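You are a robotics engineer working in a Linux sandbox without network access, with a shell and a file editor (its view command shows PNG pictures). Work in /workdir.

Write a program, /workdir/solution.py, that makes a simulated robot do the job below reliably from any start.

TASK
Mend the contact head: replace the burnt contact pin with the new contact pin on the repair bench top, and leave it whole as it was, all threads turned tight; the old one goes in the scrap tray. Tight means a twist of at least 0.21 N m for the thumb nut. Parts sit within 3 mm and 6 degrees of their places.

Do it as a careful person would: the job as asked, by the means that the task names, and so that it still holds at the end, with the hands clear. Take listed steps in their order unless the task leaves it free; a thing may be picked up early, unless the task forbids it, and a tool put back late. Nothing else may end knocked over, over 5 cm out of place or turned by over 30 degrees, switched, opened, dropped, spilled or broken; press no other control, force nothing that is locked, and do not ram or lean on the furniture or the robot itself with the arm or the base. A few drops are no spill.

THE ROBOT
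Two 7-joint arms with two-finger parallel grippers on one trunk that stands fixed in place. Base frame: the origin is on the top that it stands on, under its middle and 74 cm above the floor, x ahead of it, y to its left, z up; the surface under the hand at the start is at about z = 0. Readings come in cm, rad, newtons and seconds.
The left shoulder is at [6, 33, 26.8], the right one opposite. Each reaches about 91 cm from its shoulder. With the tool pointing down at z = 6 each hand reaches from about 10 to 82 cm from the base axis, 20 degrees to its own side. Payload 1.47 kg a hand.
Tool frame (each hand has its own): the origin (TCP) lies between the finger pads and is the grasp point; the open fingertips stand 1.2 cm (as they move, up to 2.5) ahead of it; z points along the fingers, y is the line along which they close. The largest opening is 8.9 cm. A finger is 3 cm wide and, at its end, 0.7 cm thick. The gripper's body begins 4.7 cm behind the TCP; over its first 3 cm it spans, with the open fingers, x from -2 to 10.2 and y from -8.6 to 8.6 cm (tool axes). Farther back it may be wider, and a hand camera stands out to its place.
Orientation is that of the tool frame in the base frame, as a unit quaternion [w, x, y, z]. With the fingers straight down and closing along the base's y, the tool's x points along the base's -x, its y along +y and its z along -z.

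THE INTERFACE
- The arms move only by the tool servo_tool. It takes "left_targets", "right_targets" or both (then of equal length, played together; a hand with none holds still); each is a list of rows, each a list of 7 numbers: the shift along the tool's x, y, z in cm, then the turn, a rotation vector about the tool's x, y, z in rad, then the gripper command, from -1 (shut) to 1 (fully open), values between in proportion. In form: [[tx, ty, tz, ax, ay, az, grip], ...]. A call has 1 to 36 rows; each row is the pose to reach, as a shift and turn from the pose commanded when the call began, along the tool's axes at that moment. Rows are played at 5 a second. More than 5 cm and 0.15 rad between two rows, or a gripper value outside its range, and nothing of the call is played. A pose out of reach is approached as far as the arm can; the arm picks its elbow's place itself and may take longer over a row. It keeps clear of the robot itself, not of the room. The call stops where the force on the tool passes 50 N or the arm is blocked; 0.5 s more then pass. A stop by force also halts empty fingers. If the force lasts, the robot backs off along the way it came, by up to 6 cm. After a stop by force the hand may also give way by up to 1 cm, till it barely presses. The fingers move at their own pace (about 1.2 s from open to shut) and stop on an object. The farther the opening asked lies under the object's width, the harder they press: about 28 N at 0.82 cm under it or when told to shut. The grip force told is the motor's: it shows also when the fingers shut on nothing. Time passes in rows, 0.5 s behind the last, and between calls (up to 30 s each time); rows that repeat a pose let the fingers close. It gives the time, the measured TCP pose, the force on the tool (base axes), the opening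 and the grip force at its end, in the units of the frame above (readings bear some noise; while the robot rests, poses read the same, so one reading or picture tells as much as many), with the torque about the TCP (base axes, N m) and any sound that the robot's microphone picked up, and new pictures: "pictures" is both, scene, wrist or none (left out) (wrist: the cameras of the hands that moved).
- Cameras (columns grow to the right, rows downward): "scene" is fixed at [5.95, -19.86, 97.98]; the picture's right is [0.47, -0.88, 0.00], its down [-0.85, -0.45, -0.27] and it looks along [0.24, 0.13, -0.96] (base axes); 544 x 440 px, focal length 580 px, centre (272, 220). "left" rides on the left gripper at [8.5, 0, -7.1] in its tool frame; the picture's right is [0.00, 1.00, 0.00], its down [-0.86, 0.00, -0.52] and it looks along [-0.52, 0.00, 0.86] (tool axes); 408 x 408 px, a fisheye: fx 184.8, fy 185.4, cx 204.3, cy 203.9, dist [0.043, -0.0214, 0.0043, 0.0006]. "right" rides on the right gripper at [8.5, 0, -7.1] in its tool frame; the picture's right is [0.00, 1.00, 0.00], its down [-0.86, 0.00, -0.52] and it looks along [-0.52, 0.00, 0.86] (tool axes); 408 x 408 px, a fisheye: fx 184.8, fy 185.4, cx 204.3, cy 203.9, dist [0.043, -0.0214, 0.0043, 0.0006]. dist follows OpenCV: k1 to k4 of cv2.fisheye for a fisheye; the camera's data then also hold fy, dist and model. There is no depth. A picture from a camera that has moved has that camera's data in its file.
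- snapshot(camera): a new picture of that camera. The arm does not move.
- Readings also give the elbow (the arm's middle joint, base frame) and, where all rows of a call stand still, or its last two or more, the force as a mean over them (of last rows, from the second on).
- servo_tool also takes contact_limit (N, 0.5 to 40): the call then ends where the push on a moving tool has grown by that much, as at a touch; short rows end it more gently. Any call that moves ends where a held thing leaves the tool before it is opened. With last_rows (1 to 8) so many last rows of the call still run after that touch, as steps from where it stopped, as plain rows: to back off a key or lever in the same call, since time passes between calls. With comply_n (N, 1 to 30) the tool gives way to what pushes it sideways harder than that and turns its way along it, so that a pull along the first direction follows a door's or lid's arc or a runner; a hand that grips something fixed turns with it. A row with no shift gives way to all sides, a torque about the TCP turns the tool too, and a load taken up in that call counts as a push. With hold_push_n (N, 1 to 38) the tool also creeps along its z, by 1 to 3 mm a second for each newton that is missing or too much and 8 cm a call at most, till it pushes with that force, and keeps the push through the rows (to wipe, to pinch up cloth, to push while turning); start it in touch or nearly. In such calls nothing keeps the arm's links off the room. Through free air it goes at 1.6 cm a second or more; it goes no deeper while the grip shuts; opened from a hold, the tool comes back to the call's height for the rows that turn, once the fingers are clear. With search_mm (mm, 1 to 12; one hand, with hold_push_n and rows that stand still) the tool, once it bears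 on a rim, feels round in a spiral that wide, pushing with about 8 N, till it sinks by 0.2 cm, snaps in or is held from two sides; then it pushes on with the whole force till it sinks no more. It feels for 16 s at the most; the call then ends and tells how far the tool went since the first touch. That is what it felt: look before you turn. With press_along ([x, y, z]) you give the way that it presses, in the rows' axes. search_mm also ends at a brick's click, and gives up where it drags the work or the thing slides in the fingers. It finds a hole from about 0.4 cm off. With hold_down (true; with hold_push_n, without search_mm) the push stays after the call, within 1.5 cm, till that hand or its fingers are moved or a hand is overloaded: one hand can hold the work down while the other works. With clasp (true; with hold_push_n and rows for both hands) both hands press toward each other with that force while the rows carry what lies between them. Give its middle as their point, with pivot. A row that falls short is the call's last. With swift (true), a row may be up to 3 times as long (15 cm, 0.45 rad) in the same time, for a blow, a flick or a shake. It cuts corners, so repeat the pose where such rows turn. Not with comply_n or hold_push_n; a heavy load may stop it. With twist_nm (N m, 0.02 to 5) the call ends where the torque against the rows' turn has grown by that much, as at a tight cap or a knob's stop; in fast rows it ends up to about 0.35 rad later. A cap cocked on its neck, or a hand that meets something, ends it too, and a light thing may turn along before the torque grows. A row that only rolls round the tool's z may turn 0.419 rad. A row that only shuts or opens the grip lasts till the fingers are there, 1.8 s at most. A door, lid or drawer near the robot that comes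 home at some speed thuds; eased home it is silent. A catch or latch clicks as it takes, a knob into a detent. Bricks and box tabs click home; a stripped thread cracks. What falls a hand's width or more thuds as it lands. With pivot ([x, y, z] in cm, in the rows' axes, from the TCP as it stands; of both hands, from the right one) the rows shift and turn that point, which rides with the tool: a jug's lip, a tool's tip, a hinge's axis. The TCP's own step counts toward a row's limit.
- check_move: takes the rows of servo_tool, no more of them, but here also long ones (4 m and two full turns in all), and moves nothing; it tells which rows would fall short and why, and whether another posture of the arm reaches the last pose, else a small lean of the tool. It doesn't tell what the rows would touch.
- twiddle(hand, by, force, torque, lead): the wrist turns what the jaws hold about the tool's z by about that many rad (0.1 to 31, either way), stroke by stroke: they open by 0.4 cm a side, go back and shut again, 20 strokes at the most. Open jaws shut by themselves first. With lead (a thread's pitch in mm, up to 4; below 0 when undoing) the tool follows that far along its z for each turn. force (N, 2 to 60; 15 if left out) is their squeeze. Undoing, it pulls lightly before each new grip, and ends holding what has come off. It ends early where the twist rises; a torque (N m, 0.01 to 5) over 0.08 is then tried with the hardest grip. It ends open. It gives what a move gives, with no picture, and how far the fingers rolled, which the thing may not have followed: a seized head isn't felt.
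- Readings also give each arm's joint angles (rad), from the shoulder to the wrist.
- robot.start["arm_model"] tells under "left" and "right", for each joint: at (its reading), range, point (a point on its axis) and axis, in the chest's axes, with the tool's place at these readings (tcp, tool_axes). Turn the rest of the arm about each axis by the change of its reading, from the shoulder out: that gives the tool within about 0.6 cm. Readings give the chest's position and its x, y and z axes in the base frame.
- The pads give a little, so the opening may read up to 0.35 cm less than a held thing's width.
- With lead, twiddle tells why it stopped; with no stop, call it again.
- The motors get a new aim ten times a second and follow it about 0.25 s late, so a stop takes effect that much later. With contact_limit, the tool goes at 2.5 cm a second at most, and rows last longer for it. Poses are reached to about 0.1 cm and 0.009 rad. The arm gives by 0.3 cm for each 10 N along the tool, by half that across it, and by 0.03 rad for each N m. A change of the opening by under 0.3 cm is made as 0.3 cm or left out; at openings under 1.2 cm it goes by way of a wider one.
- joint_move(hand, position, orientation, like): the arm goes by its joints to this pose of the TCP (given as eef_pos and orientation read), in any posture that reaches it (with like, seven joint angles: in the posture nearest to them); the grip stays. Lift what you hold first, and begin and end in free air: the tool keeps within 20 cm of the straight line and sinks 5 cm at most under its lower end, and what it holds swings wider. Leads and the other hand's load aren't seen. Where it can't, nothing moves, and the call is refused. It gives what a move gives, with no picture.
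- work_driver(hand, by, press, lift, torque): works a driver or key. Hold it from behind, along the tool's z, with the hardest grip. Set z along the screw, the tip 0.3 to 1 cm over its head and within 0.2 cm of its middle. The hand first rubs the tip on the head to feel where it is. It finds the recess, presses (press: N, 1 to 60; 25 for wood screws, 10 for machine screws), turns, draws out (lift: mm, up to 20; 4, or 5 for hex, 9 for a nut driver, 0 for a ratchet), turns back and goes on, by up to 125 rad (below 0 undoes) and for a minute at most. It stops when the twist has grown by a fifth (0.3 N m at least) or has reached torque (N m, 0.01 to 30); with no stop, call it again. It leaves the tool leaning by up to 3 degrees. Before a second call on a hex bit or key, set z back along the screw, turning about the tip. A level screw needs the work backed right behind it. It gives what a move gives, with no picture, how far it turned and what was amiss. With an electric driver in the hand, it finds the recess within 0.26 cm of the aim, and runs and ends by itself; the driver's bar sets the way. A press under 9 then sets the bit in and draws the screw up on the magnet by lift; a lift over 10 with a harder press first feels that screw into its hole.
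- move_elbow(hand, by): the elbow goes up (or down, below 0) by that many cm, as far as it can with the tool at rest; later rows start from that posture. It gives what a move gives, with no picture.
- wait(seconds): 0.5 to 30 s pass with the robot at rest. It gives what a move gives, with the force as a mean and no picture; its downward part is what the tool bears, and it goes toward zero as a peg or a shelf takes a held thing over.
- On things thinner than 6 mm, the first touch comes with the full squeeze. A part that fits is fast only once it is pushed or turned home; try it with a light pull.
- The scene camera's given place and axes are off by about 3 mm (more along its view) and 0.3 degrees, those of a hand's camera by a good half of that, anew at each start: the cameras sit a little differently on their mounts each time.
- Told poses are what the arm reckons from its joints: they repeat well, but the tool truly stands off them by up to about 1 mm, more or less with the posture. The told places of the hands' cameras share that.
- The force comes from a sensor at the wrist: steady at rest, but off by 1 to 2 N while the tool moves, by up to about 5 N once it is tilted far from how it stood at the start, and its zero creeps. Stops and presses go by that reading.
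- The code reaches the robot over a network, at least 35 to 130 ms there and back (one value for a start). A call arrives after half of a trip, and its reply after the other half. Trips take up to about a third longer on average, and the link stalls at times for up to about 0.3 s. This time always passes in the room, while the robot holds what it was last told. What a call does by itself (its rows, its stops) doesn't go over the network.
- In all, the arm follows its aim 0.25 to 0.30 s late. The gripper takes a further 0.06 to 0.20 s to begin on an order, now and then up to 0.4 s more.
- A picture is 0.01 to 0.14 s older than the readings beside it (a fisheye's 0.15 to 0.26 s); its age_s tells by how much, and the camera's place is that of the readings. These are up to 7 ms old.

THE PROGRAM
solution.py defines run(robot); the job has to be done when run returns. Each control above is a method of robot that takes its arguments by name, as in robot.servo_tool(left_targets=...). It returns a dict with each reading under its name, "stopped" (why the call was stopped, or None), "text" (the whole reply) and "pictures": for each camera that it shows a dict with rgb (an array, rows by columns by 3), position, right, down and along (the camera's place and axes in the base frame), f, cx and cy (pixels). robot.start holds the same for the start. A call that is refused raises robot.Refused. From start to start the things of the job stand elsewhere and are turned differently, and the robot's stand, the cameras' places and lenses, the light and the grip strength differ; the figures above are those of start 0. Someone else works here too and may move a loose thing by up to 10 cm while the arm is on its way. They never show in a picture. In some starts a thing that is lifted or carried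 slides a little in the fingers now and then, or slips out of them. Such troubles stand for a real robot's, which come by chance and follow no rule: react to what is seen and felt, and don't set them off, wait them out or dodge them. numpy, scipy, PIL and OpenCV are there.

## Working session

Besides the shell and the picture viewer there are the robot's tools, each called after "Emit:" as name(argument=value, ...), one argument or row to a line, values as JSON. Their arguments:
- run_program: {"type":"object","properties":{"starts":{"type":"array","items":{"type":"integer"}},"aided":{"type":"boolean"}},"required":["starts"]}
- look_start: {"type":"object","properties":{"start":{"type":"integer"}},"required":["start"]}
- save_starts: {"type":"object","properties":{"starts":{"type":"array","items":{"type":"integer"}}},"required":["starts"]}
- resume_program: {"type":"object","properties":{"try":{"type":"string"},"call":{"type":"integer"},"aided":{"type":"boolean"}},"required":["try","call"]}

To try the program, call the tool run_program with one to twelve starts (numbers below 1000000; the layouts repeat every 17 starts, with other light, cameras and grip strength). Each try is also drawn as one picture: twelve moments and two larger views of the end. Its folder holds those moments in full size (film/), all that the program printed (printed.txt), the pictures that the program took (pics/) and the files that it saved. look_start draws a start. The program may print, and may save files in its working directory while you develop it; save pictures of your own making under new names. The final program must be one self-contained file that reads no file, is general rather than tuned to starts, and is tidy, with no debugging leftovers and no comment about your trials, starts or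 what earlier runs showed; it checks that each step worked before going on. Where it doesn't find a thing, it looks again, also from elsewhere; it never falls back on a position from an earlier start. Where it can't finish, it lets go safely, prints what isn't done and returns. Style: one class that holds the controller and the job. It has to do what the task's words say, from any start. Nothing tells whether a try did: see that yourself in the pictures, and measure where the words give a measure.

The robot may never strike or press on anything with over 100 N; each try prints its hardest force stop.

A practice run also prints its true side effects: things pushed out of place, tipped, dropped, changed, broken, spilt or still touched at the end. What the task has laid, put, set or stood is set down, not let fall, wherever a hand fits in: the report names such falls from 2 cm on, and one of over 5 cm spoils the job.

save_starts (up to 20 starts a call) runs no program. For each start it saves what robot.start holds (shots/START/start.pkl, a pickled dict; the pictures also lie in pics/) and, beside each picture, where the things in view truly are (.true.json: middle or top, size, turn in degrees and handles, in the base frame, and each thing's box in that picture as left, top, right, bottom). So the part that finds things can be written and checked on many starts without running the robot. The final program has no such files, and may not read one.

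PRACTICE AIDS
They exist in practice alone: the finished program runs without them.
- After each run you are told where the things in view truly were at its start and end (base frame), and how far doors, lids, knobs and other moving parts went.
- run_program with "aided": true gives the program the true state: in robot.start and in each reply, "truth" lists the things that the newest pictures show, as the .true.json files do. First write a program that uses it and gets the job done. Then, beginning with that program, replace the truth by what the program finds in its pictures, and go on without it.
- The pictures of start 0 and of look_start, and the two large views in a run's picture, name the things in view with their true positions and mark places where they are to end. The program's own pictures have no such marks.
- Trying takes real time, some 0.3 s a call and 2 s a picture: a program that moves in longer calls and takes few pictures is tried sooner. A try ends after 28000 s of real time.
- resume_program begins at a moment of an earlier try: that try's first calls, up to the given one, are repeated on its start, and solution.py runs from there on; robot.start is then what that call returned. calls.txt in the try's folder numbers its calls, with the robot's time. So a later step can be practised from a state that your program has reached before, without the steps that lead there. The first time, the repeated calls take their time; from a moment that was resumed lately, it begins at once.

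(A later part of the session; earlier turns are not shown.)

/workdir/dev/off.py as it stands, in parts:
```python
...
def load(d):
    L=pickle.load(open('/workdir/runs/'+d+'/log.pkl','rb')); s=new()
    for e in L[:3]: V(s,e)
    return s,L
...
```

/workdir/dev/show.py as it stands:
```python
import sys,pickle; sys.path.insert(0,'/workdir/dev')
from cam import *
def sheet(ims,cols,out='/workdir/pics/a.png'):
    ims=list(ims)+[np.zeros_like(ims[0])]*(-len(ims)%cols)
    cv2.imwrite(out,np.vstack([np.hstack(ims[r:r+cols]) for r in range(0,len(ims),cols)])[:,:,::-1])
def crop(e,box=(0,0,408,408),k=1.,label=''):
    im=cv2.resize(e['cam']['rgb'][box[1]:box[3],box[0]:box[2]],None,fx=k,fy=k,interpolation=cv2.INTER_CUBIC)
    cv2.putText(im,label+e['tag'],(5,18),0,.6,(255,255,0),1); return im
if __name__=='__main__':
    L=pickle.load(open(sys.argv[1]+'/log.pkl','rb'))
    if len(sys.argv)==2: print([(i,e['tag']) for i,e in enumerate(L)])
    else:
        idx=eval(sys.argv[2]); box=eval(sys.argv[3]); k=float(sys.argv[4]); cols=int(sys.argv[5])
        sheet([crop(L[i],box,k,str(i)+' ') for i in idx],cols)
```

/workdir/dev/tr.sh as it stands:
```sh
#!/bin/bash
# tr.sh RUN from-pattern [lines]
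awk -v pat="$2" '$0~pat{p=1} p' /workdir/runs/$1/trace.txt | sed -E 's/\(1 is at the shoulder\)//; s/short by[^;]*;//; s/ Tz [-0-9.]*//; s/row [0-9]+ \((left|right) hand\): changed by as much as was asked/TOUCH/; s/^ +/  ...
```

```bash
cd /workdir && dev/tr.sh 029_start7 "INJECTED" 75 "PIC\|fit head"
```

```text
 INJECTED DROP burnt pin
 #195 343 servo 10 [12.15, 11.51, 18.2] F [-0.4, -0.6, -0.3] gap 2.18 0.0 J5-7 0.0 1.0 -1.31 the held thing left the tool ('heard', 'thud')
 !! the burnt pin slipped out of the fingers
 #196 345 servo 3 [12.15, 11.51, 18.19] F [-0.4, -0.7, -0.3] gap 2.69 0.0 J5-7 0.0 1.0 -1.31 
 #197 346 servo 1 [12.02, 11.5, 18.72] F [-0.6, -0.5, -0.2] gap 2.69 0.0 J5-7 0.0 1.0 -1.31 
 > seek burnt pin
 #200 349 servo 10 [15.0, 5.13, 17.02] F [-0.8, -0.4, -0.3] gap 2.69 0.1 J5-7 0.0 0.9 -2.39 
 #201 350 servo 1 [14.99, 5.15, 17.02] F [-0.7, -0.5, -0.3] gap 2.69 0.1 J5-7 0.0 0.9 -2.38 
 TRUE burnt contact pin [17.8, 5.3, 0.8] 0 95 [-0.4, 2.1]
 TRUE scrap tray [11.2, 12.9, 1.3] 0 0 [0.0, 2.5]
 #206 355 servo 14 [14.99, 5.1, 16.99] F [-1.0, -0.2, -0.3] gap 2.69 0.0 J5-7 0.1 0.9 -0.86 
 #207 356 servo 1 [14.99, 5.1, 16.98] F [-0.9, -0.2, -0.2] gap 2.69 0.0 J5-7 0.1 0.9 -0.86 
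 #212 361 servo 15 [14.97, 5.09, 17.01] F [-0.8, -0.3, -0.4] gap 2.69 0.0 J5-7 0.1 0.9 0.71 
 #213 362 servo 1 [14.97, 5.09, 17.01] F [-0.6, -0.4, -0.5] gap 2.69 0.1 J5-7 0.1 0.9 0.71 
 #218 366 servo 14 [14.97, 5.12, 17.06] F [-0.8, -0.2, -0.4] gap 2.69 0.0 J5-7 0.2 0.9 2.22 
 #219 367 servo 1 [14.98, 5.12, 17.05] F [-0.7, -0.3, -0.5] gap 2.69 0.1 J5-7 0.2 0.9 2.22 
 fit tray [12.24 11.71 0.00|yaw 133.9 tilt 0.0] 0.40
 fit tray [11.29 12.68 0.00|yaw 134.1 tilt 0.0] 0.76
 fit nut [22.75 3.31 -0.02|yaw -174.1 tilt 0.0] 0.97
 located [19.12 2.49 1.05|yaw -64.3 tilt 94.3]
 #224 380 servo 4 [19.13, 2.49, 17.01] F [-0.8, -0.4, -0.3] gap 2.69 0.1 J5-7 0.2 0.9 2.21 
 #225 381 servo 1 [19.1, 2.5, 17.0] F [-1.0, -0.5, -0.4] gap 2.69 0.1 J5-7 0.2 0.9 2.21 
 #230 386 servo 14 [19.12, 2.48, 17.02] F [-0.9, -0.3, -0.7] gap 2.69 0.0 J5-7 0.1 0.9 0.72 
 #231 387 servo 1 [19.09, 2.48, 17.0] F [-1.0, -0.6, -0.4] gap 2.69 0.0 J5-7 0.1 0.9 0.72 
 #236 393 servo 15 [19.15, 2.49, 16.97] F [-0.9, -0.7, -0.4] gap 2.69 0.1 J5-7 0.0 0.9 -0.84 
 #237 394 servo 1 [19.14, 2.49, 16.97] F [-1.1, -0.7, -0.3] gap 2.69 0.1 J5-7 0.0 0.9 -0.84 
 #242 398 servo 14 [19.13, 2.5, 16.99] F [-1.1, -0.3, -0.6] gap 2.69 0.0 J5-7 -0.0 0.9 -2.34 
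 #243 399 servo 1 [19.12, 2.49, 16.99] F [-1.0, -0.3, -0.6] gap 2.69 0.0 J5-7 -0.0 0.9 -2.34 
 fit tray [11.29 12.69 0.00|yaw 134.1 tilt 0.0] 0.75
 fit nut [22.77 3.31 -0.03|yaw -175.0 tilt 0.0] 0.96
 located [19.12 2.47 1.05|yaw -64.5 tilt 94.3]
 > reach_round burnt pin
 grasp [0.   0.75 0.  ] heading 116 cost 1.5 False awk 1.0
 #248 414 servo 14 [17.51, 5.85, 14.45] F [-1.0, -0.6, -0.2] gap 2.69 0.1 J5-7 0.0 0.8 -0.74 
 #249 415 servo 1 [17.5, 5.84, 14.45] F [-1.0, -0.4, -0.2] gap 2.69 0.1 J5-7 0.0 0.8 -0.74 
 fit burnt pin [19.13 2.48 1.05|yaw -64.7 tilt 94.3] 0.77
 #252 420 servo 19 [17.49, 5.88, 5.45] F [-0.9, -0.4, -0.2] gap 2.69 0.0 J5-7 -0.0 0.6 -0.71 
 fit burnt pin [19.17 2.50 1.05|yaw -64.3 tilt 94.3] 0.65
 #255 422 servo 1 [17.6, 5.85, 5.13] F [-0.9, -0.3, -0.4] gap 2.69 0.0 J5-7 -0.0 0.5 -0.71 
 #256 424 servo 4 [17.51, 5.86, 3.16] F [-0.8, -0.2, -0.6] gap 2.69 0.1 J5-7 -0.1 0.5 -0.69 
 #257 425 servo 3 [17.59, 5.81, 2.68] F [-0.7, -0.3, -0.3] gap 2.69 0.1 J5-7 -0.1 0.5 -0.69 
 #258 427 servo 3 [17.59, 5.82, 2.68] F [-0.7, -0.2, -0.3] gap 1.76 28.4 J5-7 -0.1 0.5 -0.69 
 > draw_off burnt pin
 #259 428 servo 5 [17.58, 5.88, 4.14] F [-0.6, -0.4, -1.2] gap 1.76 28.5 J5-7 -0.0 0.5 -0.70 
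 #260 430 servo 5 [17.56, 5.82, 14.72] F [-0.9, -0.8, -1.4] gap 1.76 28.1 J5-7 0.0 0.8 -0.75 
 > scrap burnt pin
   [5 checks]  #266 check_move t: (row 5: the arm would meet the other arm;  no clear posture reaches the last pose from her
 #268 436 servo 20 [11.44, 12.54, 15.08] F [-1.0, -0.5, -1.2] gap 1.76 27.2 J5-7 -0.0 0.9 -0.92 
 #269 437 servo 1 [11.42, 12.56, 15.04] F [-1.2, -0.7, -1.0] gap 1.76 27.4 J5-7 -0.0 0.9 -0.91 
 TRUE burnt contact pin [11.8, 12.2, 13.2] 0 96 [11.9, 14.5]
 fit tray [11.19 12.77 0.00|yaw 134.5 tilt 0.0] 0.77
 #272 442 servo 14 [11.39, 12.6, 8.07] F [-0.9, -0.5, -0.8] gap 1.76 28.1 J5-7 -0.0 0.7 -0.89 
 TRUE burnt contact pin [11.8, 12.2, 6.2] 0 96 [4.9, 7.5]
 fit tray [11.22 12.79 0.00|yaw 134.1 tilt 0.0] 0.79
 #275 444 servo 4 [11.26, 12.7, 6.43] F [-0.8, -0.7, -0.8] gap 1.76 27.7 J5-7 -0.1 0.6 -0.87 
 #276 450 servo 28 [11.26, 12.73, 3.08] F [-0.9, -0.3, -0.2] gap 1.76 28.0 J5-7 -0.1 0.5 -0.85  TOUCH
 #277 451 servo 3 [11.26, 12.73, 3.07] F [-0.9, -0.5, -0.6] gap 2.54 0.0 J5-7 -0.1 0.5 -0.85 
 #278 453 servo 5 [11.27, 12.66, 14.47] F [-0.8, -0.5, -0.6] gap 2.54 0.1 J5-7 -0.0 0.9 -0.89 
 TRUE burnt contact pin [11.7, 12.4, 1.2] 0 95 [-0.2, 2.6]
 fit tray [11.18 12.81 0.00|yaw 134.3 tilt 0.0] 0.77
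 > seek burnt pin
   [432 checks]  #712 check_move t: (row 1: the arm would meet the other arm;  another posture of the arm reaches the last pos
 !! the burnt pin is nowhere to be seen
 > fetch burnt pin
 #713 513 servo 8 [11.26, 12.7, 14.73] F [-0.6, -0.6, -0.1] gap 2.54 0.1 J5-7 -0.0 0.9 -0.90 
 #714 514 servo 14 [11.26, 12.69, 14.71] F [-0.6, -0.6, 0.0] gap 2.54 0.0 J5-7 -0.0 0.9 -0.90 
 #715 516 servo 1 [25.93, 18.01, 57.95] F [-0.1, 0.5, -0.1] gap 2.5 0.1 J5-7 0.1 2.2 -2.48 
 #716 518 servo 8 [25.92, 18.06, 31.99] F [-0.2, 0.2, 0.0] gap 2.5 0.1 J5-7 0.1 1.5 -2.48 
 > carry burnt pin
 > seek burnt pin
   [52 checks]  #771 check_move : (row 2: the arm would meet the other arm;  another posture of the arm reaches the last pose
 #773 530 servo 12 [24.83, 18.9, 31.99] F [0.1, 0.6, -0.2] gap 2.5 0.1 J5-7 -0.0 1.5 -2.29 
 #774 530 servo 1 [24.82, 18.87, 31.98] F [0.0, 0.5, -0.3] gap 2.5 0.1 J5-7 -0.0 1.5 -2.28 
   [18 checks]  #795 check_move : (row 2: the arm would meet the other arm;  another posture of the arm reaches the last pose
 #797 542 servo 32 [24.81, 18.87, 32.0] F [-0.1, 0.7, 0.3] gap 2.5 0.0 J5-7 -0.1 1.6 -0.63 
```

```bash
cd /workdir && grep -n "TRUE leaflet\|!! \|INJ" runs/029_start4/trace.txt | cut -c1-140; cat dev/off.py | head -60
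```

```text
21:       TRUE leaflet [54.8, 1.4, 13.3] 0 0 [0.0, 26.5]
257:         INJECTED DROP new pin
259:      !! the new pin slipped out of the fingers
347:    !! the new pin slipped out of the fingers
394:           TRUE leaflet [57.8, 1.4, 13.3] 0 0 [0.0, 26.5]
420:    !! something is in the way
685:         INJECTED DROP nut
687:      !! the nut slipped out of the fingers
883:         INJECTED DROP nut
885:      !! the nut slipped out of the fingers
991:    !! the nut is nowhere to be seen
1162:        !! the nut is nowhere to be seen
"offline helpers"
import sys,pickle,glob,json,time; sys.path.insert(0,'/workdir/dev')
from show import sheet
src=''.join(open(f).read() for f in sorted(glob.glob('/workdir/src/*.py'))); exec(compile(src,'sol','exec'))
np.set_printoptions(precision=3,suppress=True,linewidth=200)
def new():
    s=ContactHeadRepair.__new__(ContactHeadRepair); s.mounts={'right':np.zeros(6)}; s.worker='right'; s.tints={}; s.things=[]; s.tray=s.head=s.bench_map=s.held=None; s.hand='right'; s.mishaps=[]; return s
def toolof(e):
    T=np.eye(4); q=e['q']; T[:3,:3]=Rotation.from_quat([*q[1:],q[0]]).as_matrix(); T[:3,3]=e['p']; return T
def V(s,e):
    v=s.make_view(e['cam'],toolof(e),e['gap']); v.rgb=e['cam']['rgb']; return v
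def P6(T): return np.r_[T[:3,3],np.degrees(Rotation.from_matrix(T[:3,:3]).as_euler('xyz'))]
def true(e,name,near=None):
    c=[t for t in e['truth'] if name in t['name'] and 'centre' in t and (name!='contact pin' or 'burnt' not in t['name'])]
    if not c: return None
    t=min(c,key=lambda t:np.linalg.norm(np.array(t['centre'])[:2]-(near if near is not None else e['p'])[:2]))
    return frame(*t['centre'][:2],t['foot_top_z'][0],yaw=np.radians(t['yaw']))
def draw(s,v,items,box=None,k=3,label='',size=200):
    if box is None:
        c=s.project(v,placed(items[0][1],[0,0,1])); x0,y0=np.clip((c-size/2).astype(int),0,np.array(v.mask.shape[::-1])-size); box=(x0,y0,x0+size,y0+size)
    im=v.rgb.copy(); im[v.mask==0,2]=np.minimum(255,im[v.mask==0,2].astype(int)+50)
    im=cv2.resize(im[box[1]:box[3],box[0]:box[2]],None,fx=k,fy=k,interpolation=cv2.INTER_CUBIC)
    for name,T in items:
        m=s.match_edges(v,SHAPES[name],T,1.5); uv=s.project(v,placed(T,m.points)); e=((uv-m.pixels)*m.normals).sum(1)
        for p,w,r in zip(uv,m.weight,e): cv2.circle(im,tuple((((p-box[:2]+.5)*k-.5)*4).round().astype(int)),4,(0,255,255) if w>.25 and abs(r)<.8 else (255,0,0),-1,cv2.LINE_AA,2)
    cv2.putText(im,label,(5,18),0,.6,(255,255,0),1); return im

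def load(d):
    L=pickle.load(open('/workdir/runs/'+d+'/log.pkl','rb')); s=new()
    for e in L[:3]: V(s,e)
    return s,L
def state(s,L,i):
    "restore the things as the program knew them at picture i"
    e=L[i]; s.mounts['right']=e['mount']; s.things=[]; s.hand='right'
    for x in e['things']:
        t=s.add(x[0],seated=x[2]); t.pose=x[1]
        if len(x)>3: t.seat=x[3]
    s.head,s.tray=s.things[:2]
def remap(s,L):
    state(s,L,7); s.map_bench([V(s,e) for e in L[:7]])
def chatty(s):
    f=s.fit
    def fit(views,name,pose,slack,*a):
        r=f(views,name,pose,slack,*a)
        if name!='head': print('   ',P6(pose).round(1),'->',P6(r[0]).round(2),'loose' if slack[3] else 'level','sup %.2f like %.2f %.2f'%(r[1],*s.likeness(views,name,np.array([pose,r[0]]))))
        return r
    s.fit=fit
```

View /workdir/runs/029_start7/film.png

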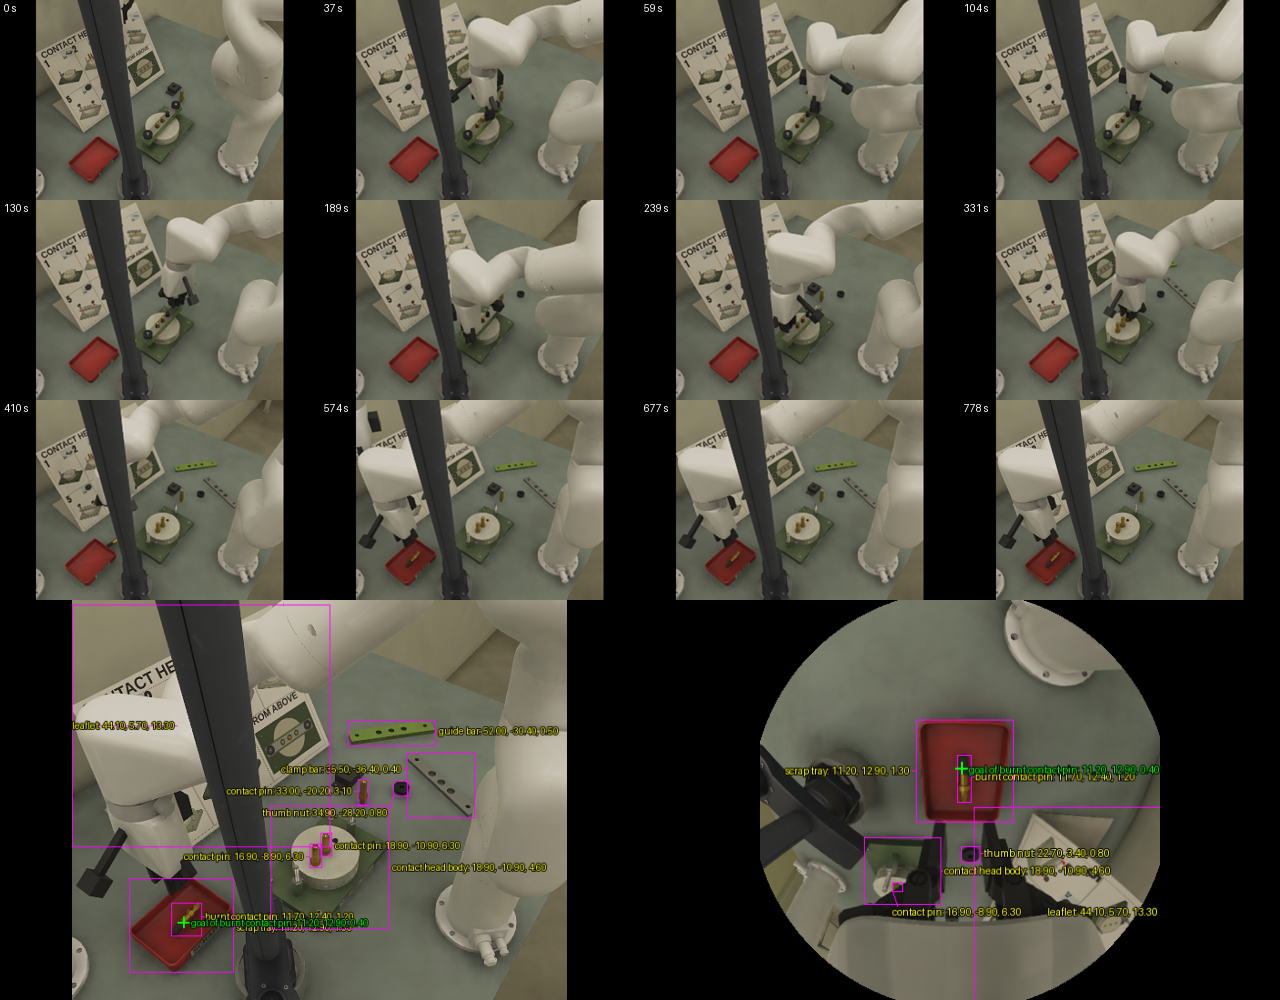

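```bash
cd /workdir && sed -n 347,425p runs/029_start4/trace.txt | sed -E 's/\(1 is at the shoulder\)//; s/short by[^;]*;//; s/ Tz [-0-9.]*//; s/row [0-9]+ \((left|right) hand\): changed by as much as was asked/TOUCH/; s/^ +/ /' | grep -v "PIC\|servo 1 " | cut -c1-160
```

```text
 !! the new pin slipped out of the fingers
 #326 546 servo 3 [23.93, -12.84, 16.41] F [0.0, 0.3, 0.1] gap 2.67 0.1 J5-7 -0.1 0.9 -1.59 
 > seek new pin
 #330 550 servo 7 [26.76, -5.06, 17.03] F [0.1, 0.3, 0.2] gap 2.67 0.1 J5-7 0.0 0.9 -2.39 
 TRUE contact pin [33.9, -12.3, 0.8] 0 95 [-0.6, 2.2]
 #336 557 servo 15 [26.5, 1.93, 16.95] F [0.0, 0.4, 0.1] gap 2.67 0.0 J5-7 0.3 0.9 -1.05 
 #342 566 servo 27 [26.46, 1.89, 16.96] F [-0.2, 0.4, 0.0] gap 2.67 0.0 J5-7 0.9 1.4 1.61 
 fit nut [25.84 -2.08 -0.01|yaw 63.2 tilt 0.0] 0.98
 located [30.92 -12.50 1.03|yaw -177.8 tilt 94.3]
 > reach_round new pin
 grasp [-0.49  1.   -2.5 ] heading -178 cost 9.2 False awk 0.7
 #348 592 servo 36 [32.72, -12.49, 14.85] F [0.0, 0.2, 0.0] gap 2.67 0.1 J5-7 0.4 1.0 -2.36 
 #349 593 servo 4 [32.84, -12.38, 14.91] F [0.7, 0.1, 0.9] gap 2.67 0.1 J5-7 0.1 0.6 -1.95 
 fit new pin [30.98 -12.53 1.02|yaw -178.1 tilt 94.3] 0.76
 #353 600 servo 19 [32.75, -12.38, 5.78] F [-0.1, 0.2, 0.4] gap 2.67 0.0 J5-7 0.2 0.4 -1.94 
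 fit new pin [31.02 -12.52 1.01|yaw -176.9 tilt 94.3] 0.67
 #357 603 servo 4 [32.89, -12.46, 3.81] F [-0.1, 0.3, 0.5] gap 2.67 0.0 J5-7 0.2 0.4 -1.93 
 #358 605 servo 4 [32.82, -12.44, 3.16] F [0.1, 0.2, 0.3] gap 2.67 0.0 J5-7 0.2 0.4 -1.93 
 #359 607 servo 3 [32.83, -12.43, 3.15] F [-0.1, 0.3, 0.3] gap 1.71 27.9 J5-7 0.2 0.4 -1.93 
 > draw_off new pin
 #360 608 servo 5 [32.9, -12.4, 4.71] F [0.1, 0.3, -0.4] gap 1.71 27.9 J5-7 0.2 0.4 -1.93 
 #361 610 servo 5 [32.93, -12.41, 15.17] F [0.1, 0.4, -0.4] gap 1.71 27.2 J5-7 0.0 0.6 -1.92 
 > park new pin
 #364 625 servo 28 [28.39, -13.92, 16.57] F [0.1, 0.2, -0.4] gap 1.71 27.8 J5-7 0.8 1.2 0.54 
 #365 627 servo 4 [28.42, -13.97, 16.62] F [0.1, 0.2, -0.7] gap 1.71 28.1 J5-7 0.9 1.7 0.44 
 #366 632 servo 21 [28.42, -13.88, 6.54] F [0.1, 0.4, -0.6] gap 1.71 27.5 J5-7 1.0 1.6 0.34  ('the left wrist leant on something, up to 5 N', '')
 #367 638 servo 28 [28.43, -13.93, 3.32] F [0.1, 0.1, -0.7] gap 1.71 28.0 J5-7 1.0 1.5 0.32  TOUCH
 #368 640 servo 3 [28.39, -13.94, 3.17] F [0.0, 0.3, -0.2] gap 2.55 0.1 J5-7 1.0 1.5 0.32 
 #369 642 servo 4 [28.32, -13.9, 12.92] F [-0.1, 0.2, -0.2] gap 2.55 0.1 J5-7 0.9 1.6 0.40 
 > seek new pin
 #371 644 servo 4 [28.42, -13.85, 14.81] F [-0.1, 0.0, 0.2] gap 2.55 0.1 J5-7 0.8 1.2 0.52 
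 #374 650 servo 19 [30.25, -14.03, 16.98] F [0.1, 0.3, 0.1] gap 2.55 0.0 J5-7 0.5 1.1 -1.12 
 TRUE contact pin [27.4, -13.8, 0.8] 0 95 [-0.6, 2.2]
 TRUE leaflet [57.8, 1.4, 13.3] 0 0 [0.0, 26.5]
 #380 656 servo 14 [30.26, -14.1, 16.97] F [0.1, 0.5, 0.1] gap 2.55 0.0 J5-7 0.3 1.0 -2.55 
 fit nut [25.88 -2.15 -0.00|yaw 64.1 tilt 0.0] 0.96
 located [30.48 -14.14 1.04|yaw -4.8 tilt 94.3]
 > reach_round new pin
 grasp [-0.49  1.    0.  ] heading 175 cost 2.5 False awk 0.2
 #386 665 servo 7 [25.9, -13.73, 14.89] F [-0.1, 0.4, 0.2] gap 2.55 0.1 J5-7 -0.3 0.6 -1.65 
 fit new pin [30.57 -14.15 1.03|yaw -4.4 tilt 94.3] 0.73
 #390 671 servo 19 [25.85, -13.73, 5.84] F [0.2, 0.3, 0.6] gap 2.55 0.0 J5-7 -0.2 0.4 -1.67 
 fit new pin [30.55 -14.18 1.01|yaw -4.9 tilt 94.3] 0.79
 #394 675 servo 4 [26.05, -13.77, 3.63] F [0.1, 0.2, 0.3] gap 2.55 0.0 J5-7 -0.2 0.4 -1.67 
 #395 676 servo 4 [25.93, -13.8, 2.99] F [-0.1, 0.4, 0.3] gap 2.55 0.0 J5-7 -0.2 0.3 -1.67 
 #396 678 servo 3 [25.97, -13.85, 3.12] F [-0.2, 0.5, 3.4] gap 1.16 27.9 J5-7 -0.2 0.3 -1.67 
 > draw_off new pin
 #397 680 servo 6 [25.91, -13.81, 4.49] F [0.1, 0.4, -0.2] gap 1.16 28.2 J5-7 -0.2 0.4 -1.68 
 #398 682 servo 5 [25.93, -13.79, 15.13] F [-0.1, 0.2, -0.1] gap 1.16 28.0 J5-7 -0.3 0.7 -1.67 
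 > park new pin
 #401 688 servo 24 [25.96, -15.31, 16.47] F [0.1, -0.1, 0.0] gap 1.16 28.2 J5-7 0.7 1.1 0.08 
 #402 691 servo 9 [25.98, -15.23, 16.46] F [0.2, 0.4, -0.3] gap 1.16 27.6 J5-7 0.7 -0.5 0.49 
 #403 694 servo 18 [25.95, -15.32, 12.98] F [0.0, 0.3, 0.1] gap 1.16 27.9 J5-7 0.1 -0.5 1.23 
 !! something is in the way
 #404 695 servo 2 [25.97, -15.26, 16.37] F [-0.3, 0.2, -0.1] gap 1.16 27.5 J5-7 0.1 -0.4 1.16 
 > park new pin
 #405 check_move : (row 20: the arm would meet the robot's body;  another posture of the arm reaches the last pose)
 #406 check_move : (row 20: the arm would meet the robot's body;  another posture of the arm reaches the last pose)
 #407 check_move : (row 20: the arm would meet the robot's body;  another posture of the arm reaches the last pose)
```

```bash
cd /workdir && grep -l "leant" runs/02[5-9]_*/trace.txt | while read f; do echo $f $(grep -o "the [a-z]* [a-z]* leant on something, up to [0-9]* N" $f | sort | uniq -c | tr '\n' ';'); done; python3 - <<'EOF'
import pickle,glob
for f in sorted(glob.glob('/workdir/shots/*/start.pkl'))[:20]:
    s=pickle.load(open(f,'rb')); print(f.split('/')[-2],s['left_eef_pos'],s['right_eef_pos'],s['left_joint angles'][6],s['right_joint angles'][6])
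EOF
```

```text
runs/027_start14/trace.txt 4 the right wrist leant on something, up to 10 N; 1 the right wrist leant on something, up to 52 N; 1 the right wrist leant on something, up to 53 N; 1 the right wrist leant on something, up to 76 N;
runs/029_start12/trace.txt 1 the left forearm leant on something, up to 7 N; 1 the left forearm leant on something, up to 80 N;
runs/029_start4/trace.txt 1 the left wrist leant on something, up to 5 N;
runs/029_start7/trace.txt 1 the left forearm leant on something, up to 12 N; 1 the left forearm leant on something, up to 23 N; 1 the left forearm leant on something, up to 27 N; 2 the left forearm leant on something, up to 30 N; 1 the left forearm leant on something, up to 32 N; 1 the left forearm leant on something, up to 33 N; 1 the left forearm leant on something, up to 40 N; 2 the left forearm leant on something, up to 49 N; 1 the left forearm leant on something, up to 58 N; 2 the left forearm leant on something, up to 59 N; 1 the left forearm leant on something, up to 62 N; 1 the left forearm leant on something, up to 81 N; 1 the left forearm leant on something, up to 89 N;
0 [46.21, 1.25, 26.63] [44.97, -44.1, 29.83] -2.45 2.642
1 [45.5, -8.56, 29.17] [37.43, -55.26, 33.58] -2.307 2.445
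10 [38.68, -5.94, 30.84] [33.45, -43.29, 36.08] -2.265 2.501
11 [46.25, -0.85, 31.69] [45.22, -45.43, 26.25] -2.414 2.644
12 [38.41, -7.46, 33.81] [42.72, -46.06, 34.23] -2.231 2.632
13 [34.4, 46.29, 34.41] [46.22, 2.63, 30.17] 2.573 -2.4
14 [46.15, -3.29, 32.73] [43.72, -47.68, 28.06] -2.377 2.546
15 [46.25, -1.78, 35.7] [38.64, -38.19, 28.38] -2.417 2.627
16 [46.21, -2.34, 31.72] [37.79, -51.65, 33.95] -2.393 2.44
17 [46.28, -1.45, 32.0] [44.05, -46.25, 31.29] -2.403 2.564
18 [46.1, -4.11, 23.07] [42.3, -45.89, 32.42] -2.372 2.621
19 [42.76, 47.67, 26.18] [45.59, 8.39, 25.95] 2.538 -2.309
2 [37.38, 52.04, 35.5] [46.21, 2.25, 30.63] 2.522 -2.405
20 [37.39, 38.59, 35.82] [38.97, 3.9, 33.48] 2.686 -2.297
21 [43.33, 45.88, 25.88] [46.02, 5.02, 26.36] 2.632 -2.365
22 [39.08, -3.08, 33.58] [29.96, -46.09, 25.83] -2.307 2.396
23 [39.95, 51.3, 35.17] [46.22, 1.89, 31.1] 2.566 -2.405
24 [46.25, -1.84, 30.92] [40.43, -44.83, 26.08] -2.41 2.583
25 [41.71, 44.98, 29.3] [38.79, -5.24, 31.9] 2.71 -2.447
26 [38.86, -4.77, 29.65] [39.23, -53.18, 31.88] -2.279 2.464
```

```bash
cd /workdir && for r in 029_start12 029_start7; do echo == $r; grep -B3 -A1 "leant" runs/$r/trace.txt | sed -E 's/\(1 is at the shoulder\)//; s/short by[^;]*;//; s/ Tz [-0-9.]*//; s/^ +/ /' | cut -c1-220 | head -24; done; grep -h "leant" runs/029_start12/calls.txt runs/029_start12/printed.txt | head -3; ls runs/029_start12
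```

```text
== 029_start12
 #1137 1648 servo 19 [42.82, -22.81, 16.65] F [-0.2, 0.4, -1.1] gap 4.49 0.1 J5-7 -0.1 -0.6 -0.04 
 #1138 1649 servo 1 [42.92, -22.91, 16.65] F [-0.4, 0.5, -0.6] gap 4.49 0.1 J5-7 -0.1 -0.6 -0.04 
 #1139 1654 servo 23 [42.87, -22.89, 5.26] F [-0.2, 0.3, -0.7] gap 4.49 0.2 J5-7 -0.1 -0.8 -0.07 
 #1140 1655 servo 3 [42.86, -22.93, 4.68] F [0.3, 0.0, -0.6] gap 4.49 0.0 J5-7 -0.1 -0.8 -0.08  ('the left forearm leant on something, up to 7 N', '')
 #1141 1657 servo 3 [42.85, -22.94, 4.68] F [0.0, 0.0, -0.8] gap 0.0 20.1 J5-7 -0.1 -0.8 -0.08 
--
 #2199 2689 servo 15 [12.75, 8.87, 17.06] F [0.5, -0.3, -0.3] gap 4.49 0.0 J5-7 -0.1 1.1 -0.67 
 #2200 2690 servo 1 [12.75, 8.87, 17.05] F [0.5, -0.4, -0.5] gap 4.49 0.1 J5-7 -0.1 1.1 -0.67 
 #2202 PIC 245
 #2205 2696 servo 14 [14.57, 8.83, 17.08] F [0.7, 0.0, -0.6] gap 4.49 0.1 J5-7 -0.4 1.1 -1.88  row 13 (left hand): the arm was blocked (forearm on something outside) ('the left forearm leant on something, up to 80 N', ''
 !! the way is blocked
== 029_start7
 #985 601 servo 15 [24.79, 21.52, 32.02] F [-0.3, 0.9, -0.1] gap 2.5 0.1 J5-7 -0.3 1.7 1.28 
 #986 602 servo 1 [24.78, 21.53, 32.01] F [-0.3, 0.8, -0.1] gap 2.5 0.0 J5-7 -0.3 1.7 1.28 
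 #988 PIC 35
 #991 609 servo 28 [24.72, 26.77, 31.88] F [-0.3, 0.5, 0.0] gap 2.5 0.1 J5-7 -0.4 1.8 0.98  row 18 (left hand): the arm was blocked (forearm on something outside) ('the left forearm leant on something, up to 58 N', '') (
 !! the way is blocked
--
 #1087 check_move : (row 9: the arm would meet the other arm;  no clear posture reaches the last pose from here; it does with the to
 #1088 check_move : (row 6: the arm would meet the other arm;  another posture of the arm reaches the last pose)
 #1090 check_move : (row 6: the arm would meet the other arm;  another posture of the arm reaches the last pose)
 #1092 643 servo 18 [24.6, 32.54, 32.13] F [0.0, 0.4, 0.3] gap 2.77 0.0 J5-7 -0.5 1.9 0.93  row 7 (left hand): the arm was blocked (forearm on something outside) ('the left forearm leant on something, up to 59 N', '') ('
 !! the way is blocked
--
 #1190 check_move : (row 3: the arm would meet the other arm;  another posture of the arm reaches the last pose)
 #1192 check_move : (row 6: the arm would meet the other arm;  another posture of the arm reaches the last pose)
 #1193 check_move : (row 3: the arm would meet the other arm;  another posture of the arm reaches the last pose)
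 #1195 676 servo 18 [24.67, 32.92, 32.07] F [-0.1, 0.3, 0.1] gap 2.77 0.1 J5-7 -0.5 1.9 0.83  row 8 (left hand): the arm was blocked (forearm on something outside) ('the left forearm leant on something, up to 59 N', '') 
 !! the way is blocked
--
 #1243 check_move : (row 15: the arm would meet the other arm;  no clear posture reaches the last pose from here; it does with the t
 #1244 check_move : (row 17: the arm would meet the other arm;  no clear posture reaches the last pose from here; it does with the t
 #1245 check_move : (row 20: the arm would meet the other arm;  no clear posture reaches the last pose from here; it does with the to
 #1248 687 servo 25 [24.86, 32.68, 31.95] F [-0.3, 0.3, -0.3] gap 2.77 0.1 J5-7 -0.5 1.9 0.67  row 4 (left hand): the arm was blocked (forearm on something outside) ('the left forearm leant on something, up to 32 N', '')
 !! the way is blocked
--
calls.txt
film
film.png
log.pkl
map.pkl
pics
printed.txt
solution.py
trace.txt
```

```bash
cd /workdir && ls runs/029_start12/film; grep -n "^ *220[0-9]\|^ *219[0-9]" runs/029_start12/calls.txt | cut -c1-200; grep -n "#21[5-9][0-9] \|#22[0-9][0-9] " runs/029_start12/trace.txt | grep servo | cut -c1-150 | tail -22
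```

```text
00_0s.png
01_80s.png
02_132s.png
03_268s.png
04_511s.png
05_710s.png
06_989s.png
07_1221s.png
08_1669s.png
09_2278s.png
10_2528s.png
11_2816s.png
2190:2190 2675.9 s snapshot
2191:2191 2676.3 s check_move
2192:2192 2676.7 s check_move
2193:2193 2682.7 s servo_tool
2194:2194 2683.5 s servo_tool
2195:2195 2684.6 s wait
2196:2196 2684.7 s snapshot
2197:2197 2685.1 s check_move
2198:2198 2685.4 s check_move
2199:2199 2689.1 s servo_tool
2200:2200 2689.9 s servo_tool
2201:2201 2690.9 s wait
2202:2202 2691.0 s snapshot
2203:2203 2691.4 s check_move
2204:2204 2691.8 s check_move
2205:2205 2695.8 s servo_tool
2206:2206 2697.0 s servo_tool
2207:2207 2697.8 s servo_tool
2208:2208 2698.5 s check_move
2209:2209 2698.6 s check_move
2042:          #2182 2659 servo 1 [42.81, -5.25, 31.99] F [1.0, -0.2, -0.1] Tz 0.02 gap 4.49 0.2 J5-7 -0.0 1.4 2.37 
2045:          #2187 2673 servo 20 [7.35, 4.37, 32.05] F [0.7, -0.4, -0.4] Tz 0.02 gap 4.49 0.0 J5-7 0.3 1.5 1.99 
2046:          #2188 2675 servo 7 [7.38, 4.39, 17.03] F [0.7, -0.2, -0.3] Tz 0.02 gap 4.49 0.0 J5-7 0.4 1.1 1.98 
2048:          #2193 2683 servo 27 [7.38, 4.34, 17.0] F [0.9, -0.2, -0.5] Tz 0.02 gap 4.49 0.0 J5-7 0.2 1.0 0.65 
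2049:          #2194 2684 servo 1 [7.39, 4.36, 17.0] F [0.7, -0.2, -0.4] Tz 0.02 gap 4.49 0.1 J5-7 0.2 1.0 0.65 
2051:          #2199 2689 servo 15 [12.75, 8.87, 17.06] F [0.5, -0.3, -0.3] Tz 0.03 gap 4.49 0.0 J5-7 -0.1 1.1 -0.67 
2052:          #2200 2690 servo 1 [12.75, 8.87, 17.05] F [0.5, -0.4, -0.5] Tz 0.02 gap 4.49 0.1 J5-7 -0.1 1.1 -0.67 
2054:          #2205 2696 servo 14 [14.57, 8.83, 17.08] F [0.7, 0.0, -0.6] Tz 0.02 gap 4.49 0.1 J5-7 -0.4 1.1 -1.88  row 13 (left hand): the arm was b
2056:      #2206 2697 servo 3 [14.57, 8.82, 17.08] F [0.8, -0.1, -0.5] Tz 0.02 gap 4.49 0.1 J5-7 -0.4 1.1 -1.88  ('hardest press of base, trunk or arm
2057:      #2207 2698 servo 1 [14.55, 8.86, 17.63] F [0.7, -0.4, -0.4] Tz 0.02 gap 4.49 0.1 J5-7 -0.4 1.1 -1.88  ('hardest press of base, trunk or arm
2084:        #2234 2707 servo 22 [42.7, -23.09, 14.41] F [0.9, -0.2, -0.8] Tz 0.02 gap 4.49 0.0 J5-7 0.4 1.3 -0.01  ('hardest press of base, trunk or 
2085:        #2235 2709 servo 9 [42.64, -23.15, 14.52] F [0.7, -0.4, -0.7] Tz -0.01 gap 4.49 0.0 J5-7 0.5 -0.7 -0.16  ('hardest press of base, trunk o
2086:        #2236 2710 servo 1 [42.67, -23.15, 14.5] F [0.5, -0.2, -0.7] Tz 0.0 gap 4.49 0.0 J5-7 0.4 -0.7 -0.16  ('hardest press of base, trunk or a
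2090:          #2239 2712 servo 1 [42.66, -23.13, 14.98] F [0.3, -0.1, -0.1] Tz 0.0 gap 4.49 0.1 J5-7 0.5 -0.7 -0.16  ('hardest press of base, trunk o
2091:          #2240 2714 servo 9 [42.61, -23.12, 14.94] F [0.1, -0.1, -0.2] Tz 0.02 gap 4.49 0.1 J5-7 0.5 1.3 -0.04  ('hardest press of base, trunk o
2092:          #2243 2720 servo 20 [36.19, -13.06, 16.98] F [1.0, -0.4, -0.2] Tz 0.02 gap 4.49 0.0 J5-7 0.3 1.0 -0.98  ('hardest press of base, trunk 
2093:          #2244 2721 servo 1 [36.17, -13.04, 16.98] F [0.8, -0.2, -0.2] Tz 0.02 gap 4.49 0.1 J5-7 0.3 1.0 -0.98  ('hardest press of base, trunk o
2130:        #2281 2735 servo 15 [43.35, -24.09, 14.54] F [0.9, -0.1, 0.1] Tz 0.02 gap 4.49 0.1 J5-7 0.3 1.3 -2.26  ('hardest press of base, trunk or 
2131:        #2282 2736 servo 1 [43.34, -24.05, 14.52] F [0.8, -0.2, -0.1] Tz 0.03 gap 4.49 0.1 J5-7 0.3 1.3 -2.26  ('hardest press of base, trunk or 
2134:        #2285 2740 servo 14 [43.3, -24.08, 7.66] F [0.9, -0.3, -0.1] Tz 0.03 gap 4.49 0.0 J5-7 0.3 1.1 -2.28  ('hardest press of base, trunk or a
2138:          #2290 2746 servo 17 [36.77, -12.57, 16.95] F [0.7, -0.2, -0.2] Tz 0.02 gap 4.49 0.1 J5-7 0.2 1.0 -0.97  ('hardest press of base, trunk 
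2139:          #2291 2747 servo 1 [36.76, -12.56, 16.95] F [0.6, -0.1, -0.1] Tz 0.02 gap 4.49 0.1 J5-7 0.2 1.0 -0.97  ('hardest press of base, trunk o
```

View /workdir/runs/029_start12/film.png

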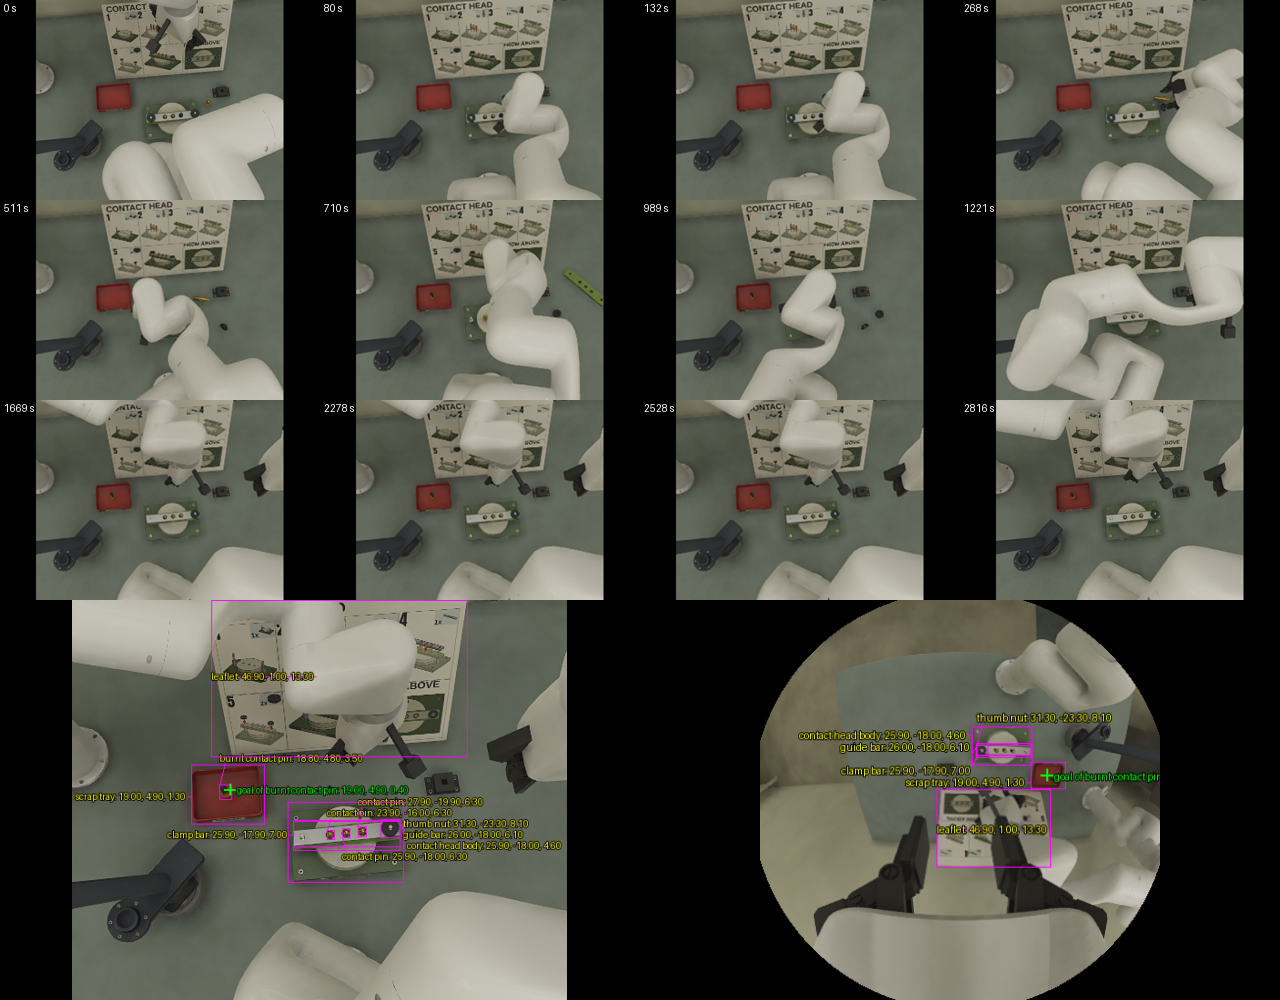

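```bash
cd /workdir && cat dev/maps.py; python3 dev/maps.py 029_start7 029_start12 029_start4 029_start8 029_start15 029_start6 && ls pics
```

```text
exec(open('/workdir/dev/off.py').read())
def mapim(d,i=None,k=2.2,ways=()):
    s,L=load(d); s.bench_map=SimpleNamespace(**pickle.load(open('/workdir/runs/'+d+'/map.pkl','rb'))); m=s.bench_map
    if i is None: i=[j for j,e in enumerate(L) if 'park' in e['tag']][-1]
    state(s,L,i)
    im=np.full((*m.low.shape,3),200,np.uint8); im[m.low<=0]=(150,110,110); im[m.tall<=0]=(70,70,70)
    im=cv2.resize(im,None,fx=k,fy=k,interpolation=cv2.INTER_NEAREST)
    px=lambda p:(((np.array(p)[...,:2]-m.corner)/CELL+.5)*k).round().astype(np.int32)
    for t in s.things: cv2.polylines(im,[cv2.convexHull(px(placed(t.pose,OUTLINES[t.name])))],True,(0,0,255),1)
    for x in L[1]['truth']+L[0]['truth']:
        if x['name']=='leaflet':
            c=placed(frame(*x['centre'][:2],yaw=np.radians(x['yaw'])),[(a*x['size'][0]/2,b*x['size'][1]/2,0) for a,b in((1,1),(1,-1),(-1,-1),(-1,1))]); cv2.polylines(im,[px(c)],True,(255,0,0),1)
    for p in ((0,0),(6,33),(6,-33)): cv2.circle(im,tuple(px(p)),4,(0,160,0),-1)
    for w in ways: cv2.polylines(im,[px(w)],False,(255,255,0),1)
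    a=px((-15,-55)); b=px((70,50)); im=im[a[1]:b[1],a[0]:b[0]][::-1].copy(); cv2.putText(im,d,(5,18),0,.6,(255,255,0),1); return im
if __name__=='__main__': sheet([mapim(d) for d in sys.argv[1:]],min(3,len(sys.argv)-1))
a.png
all0.png
all1.png
b.png
```

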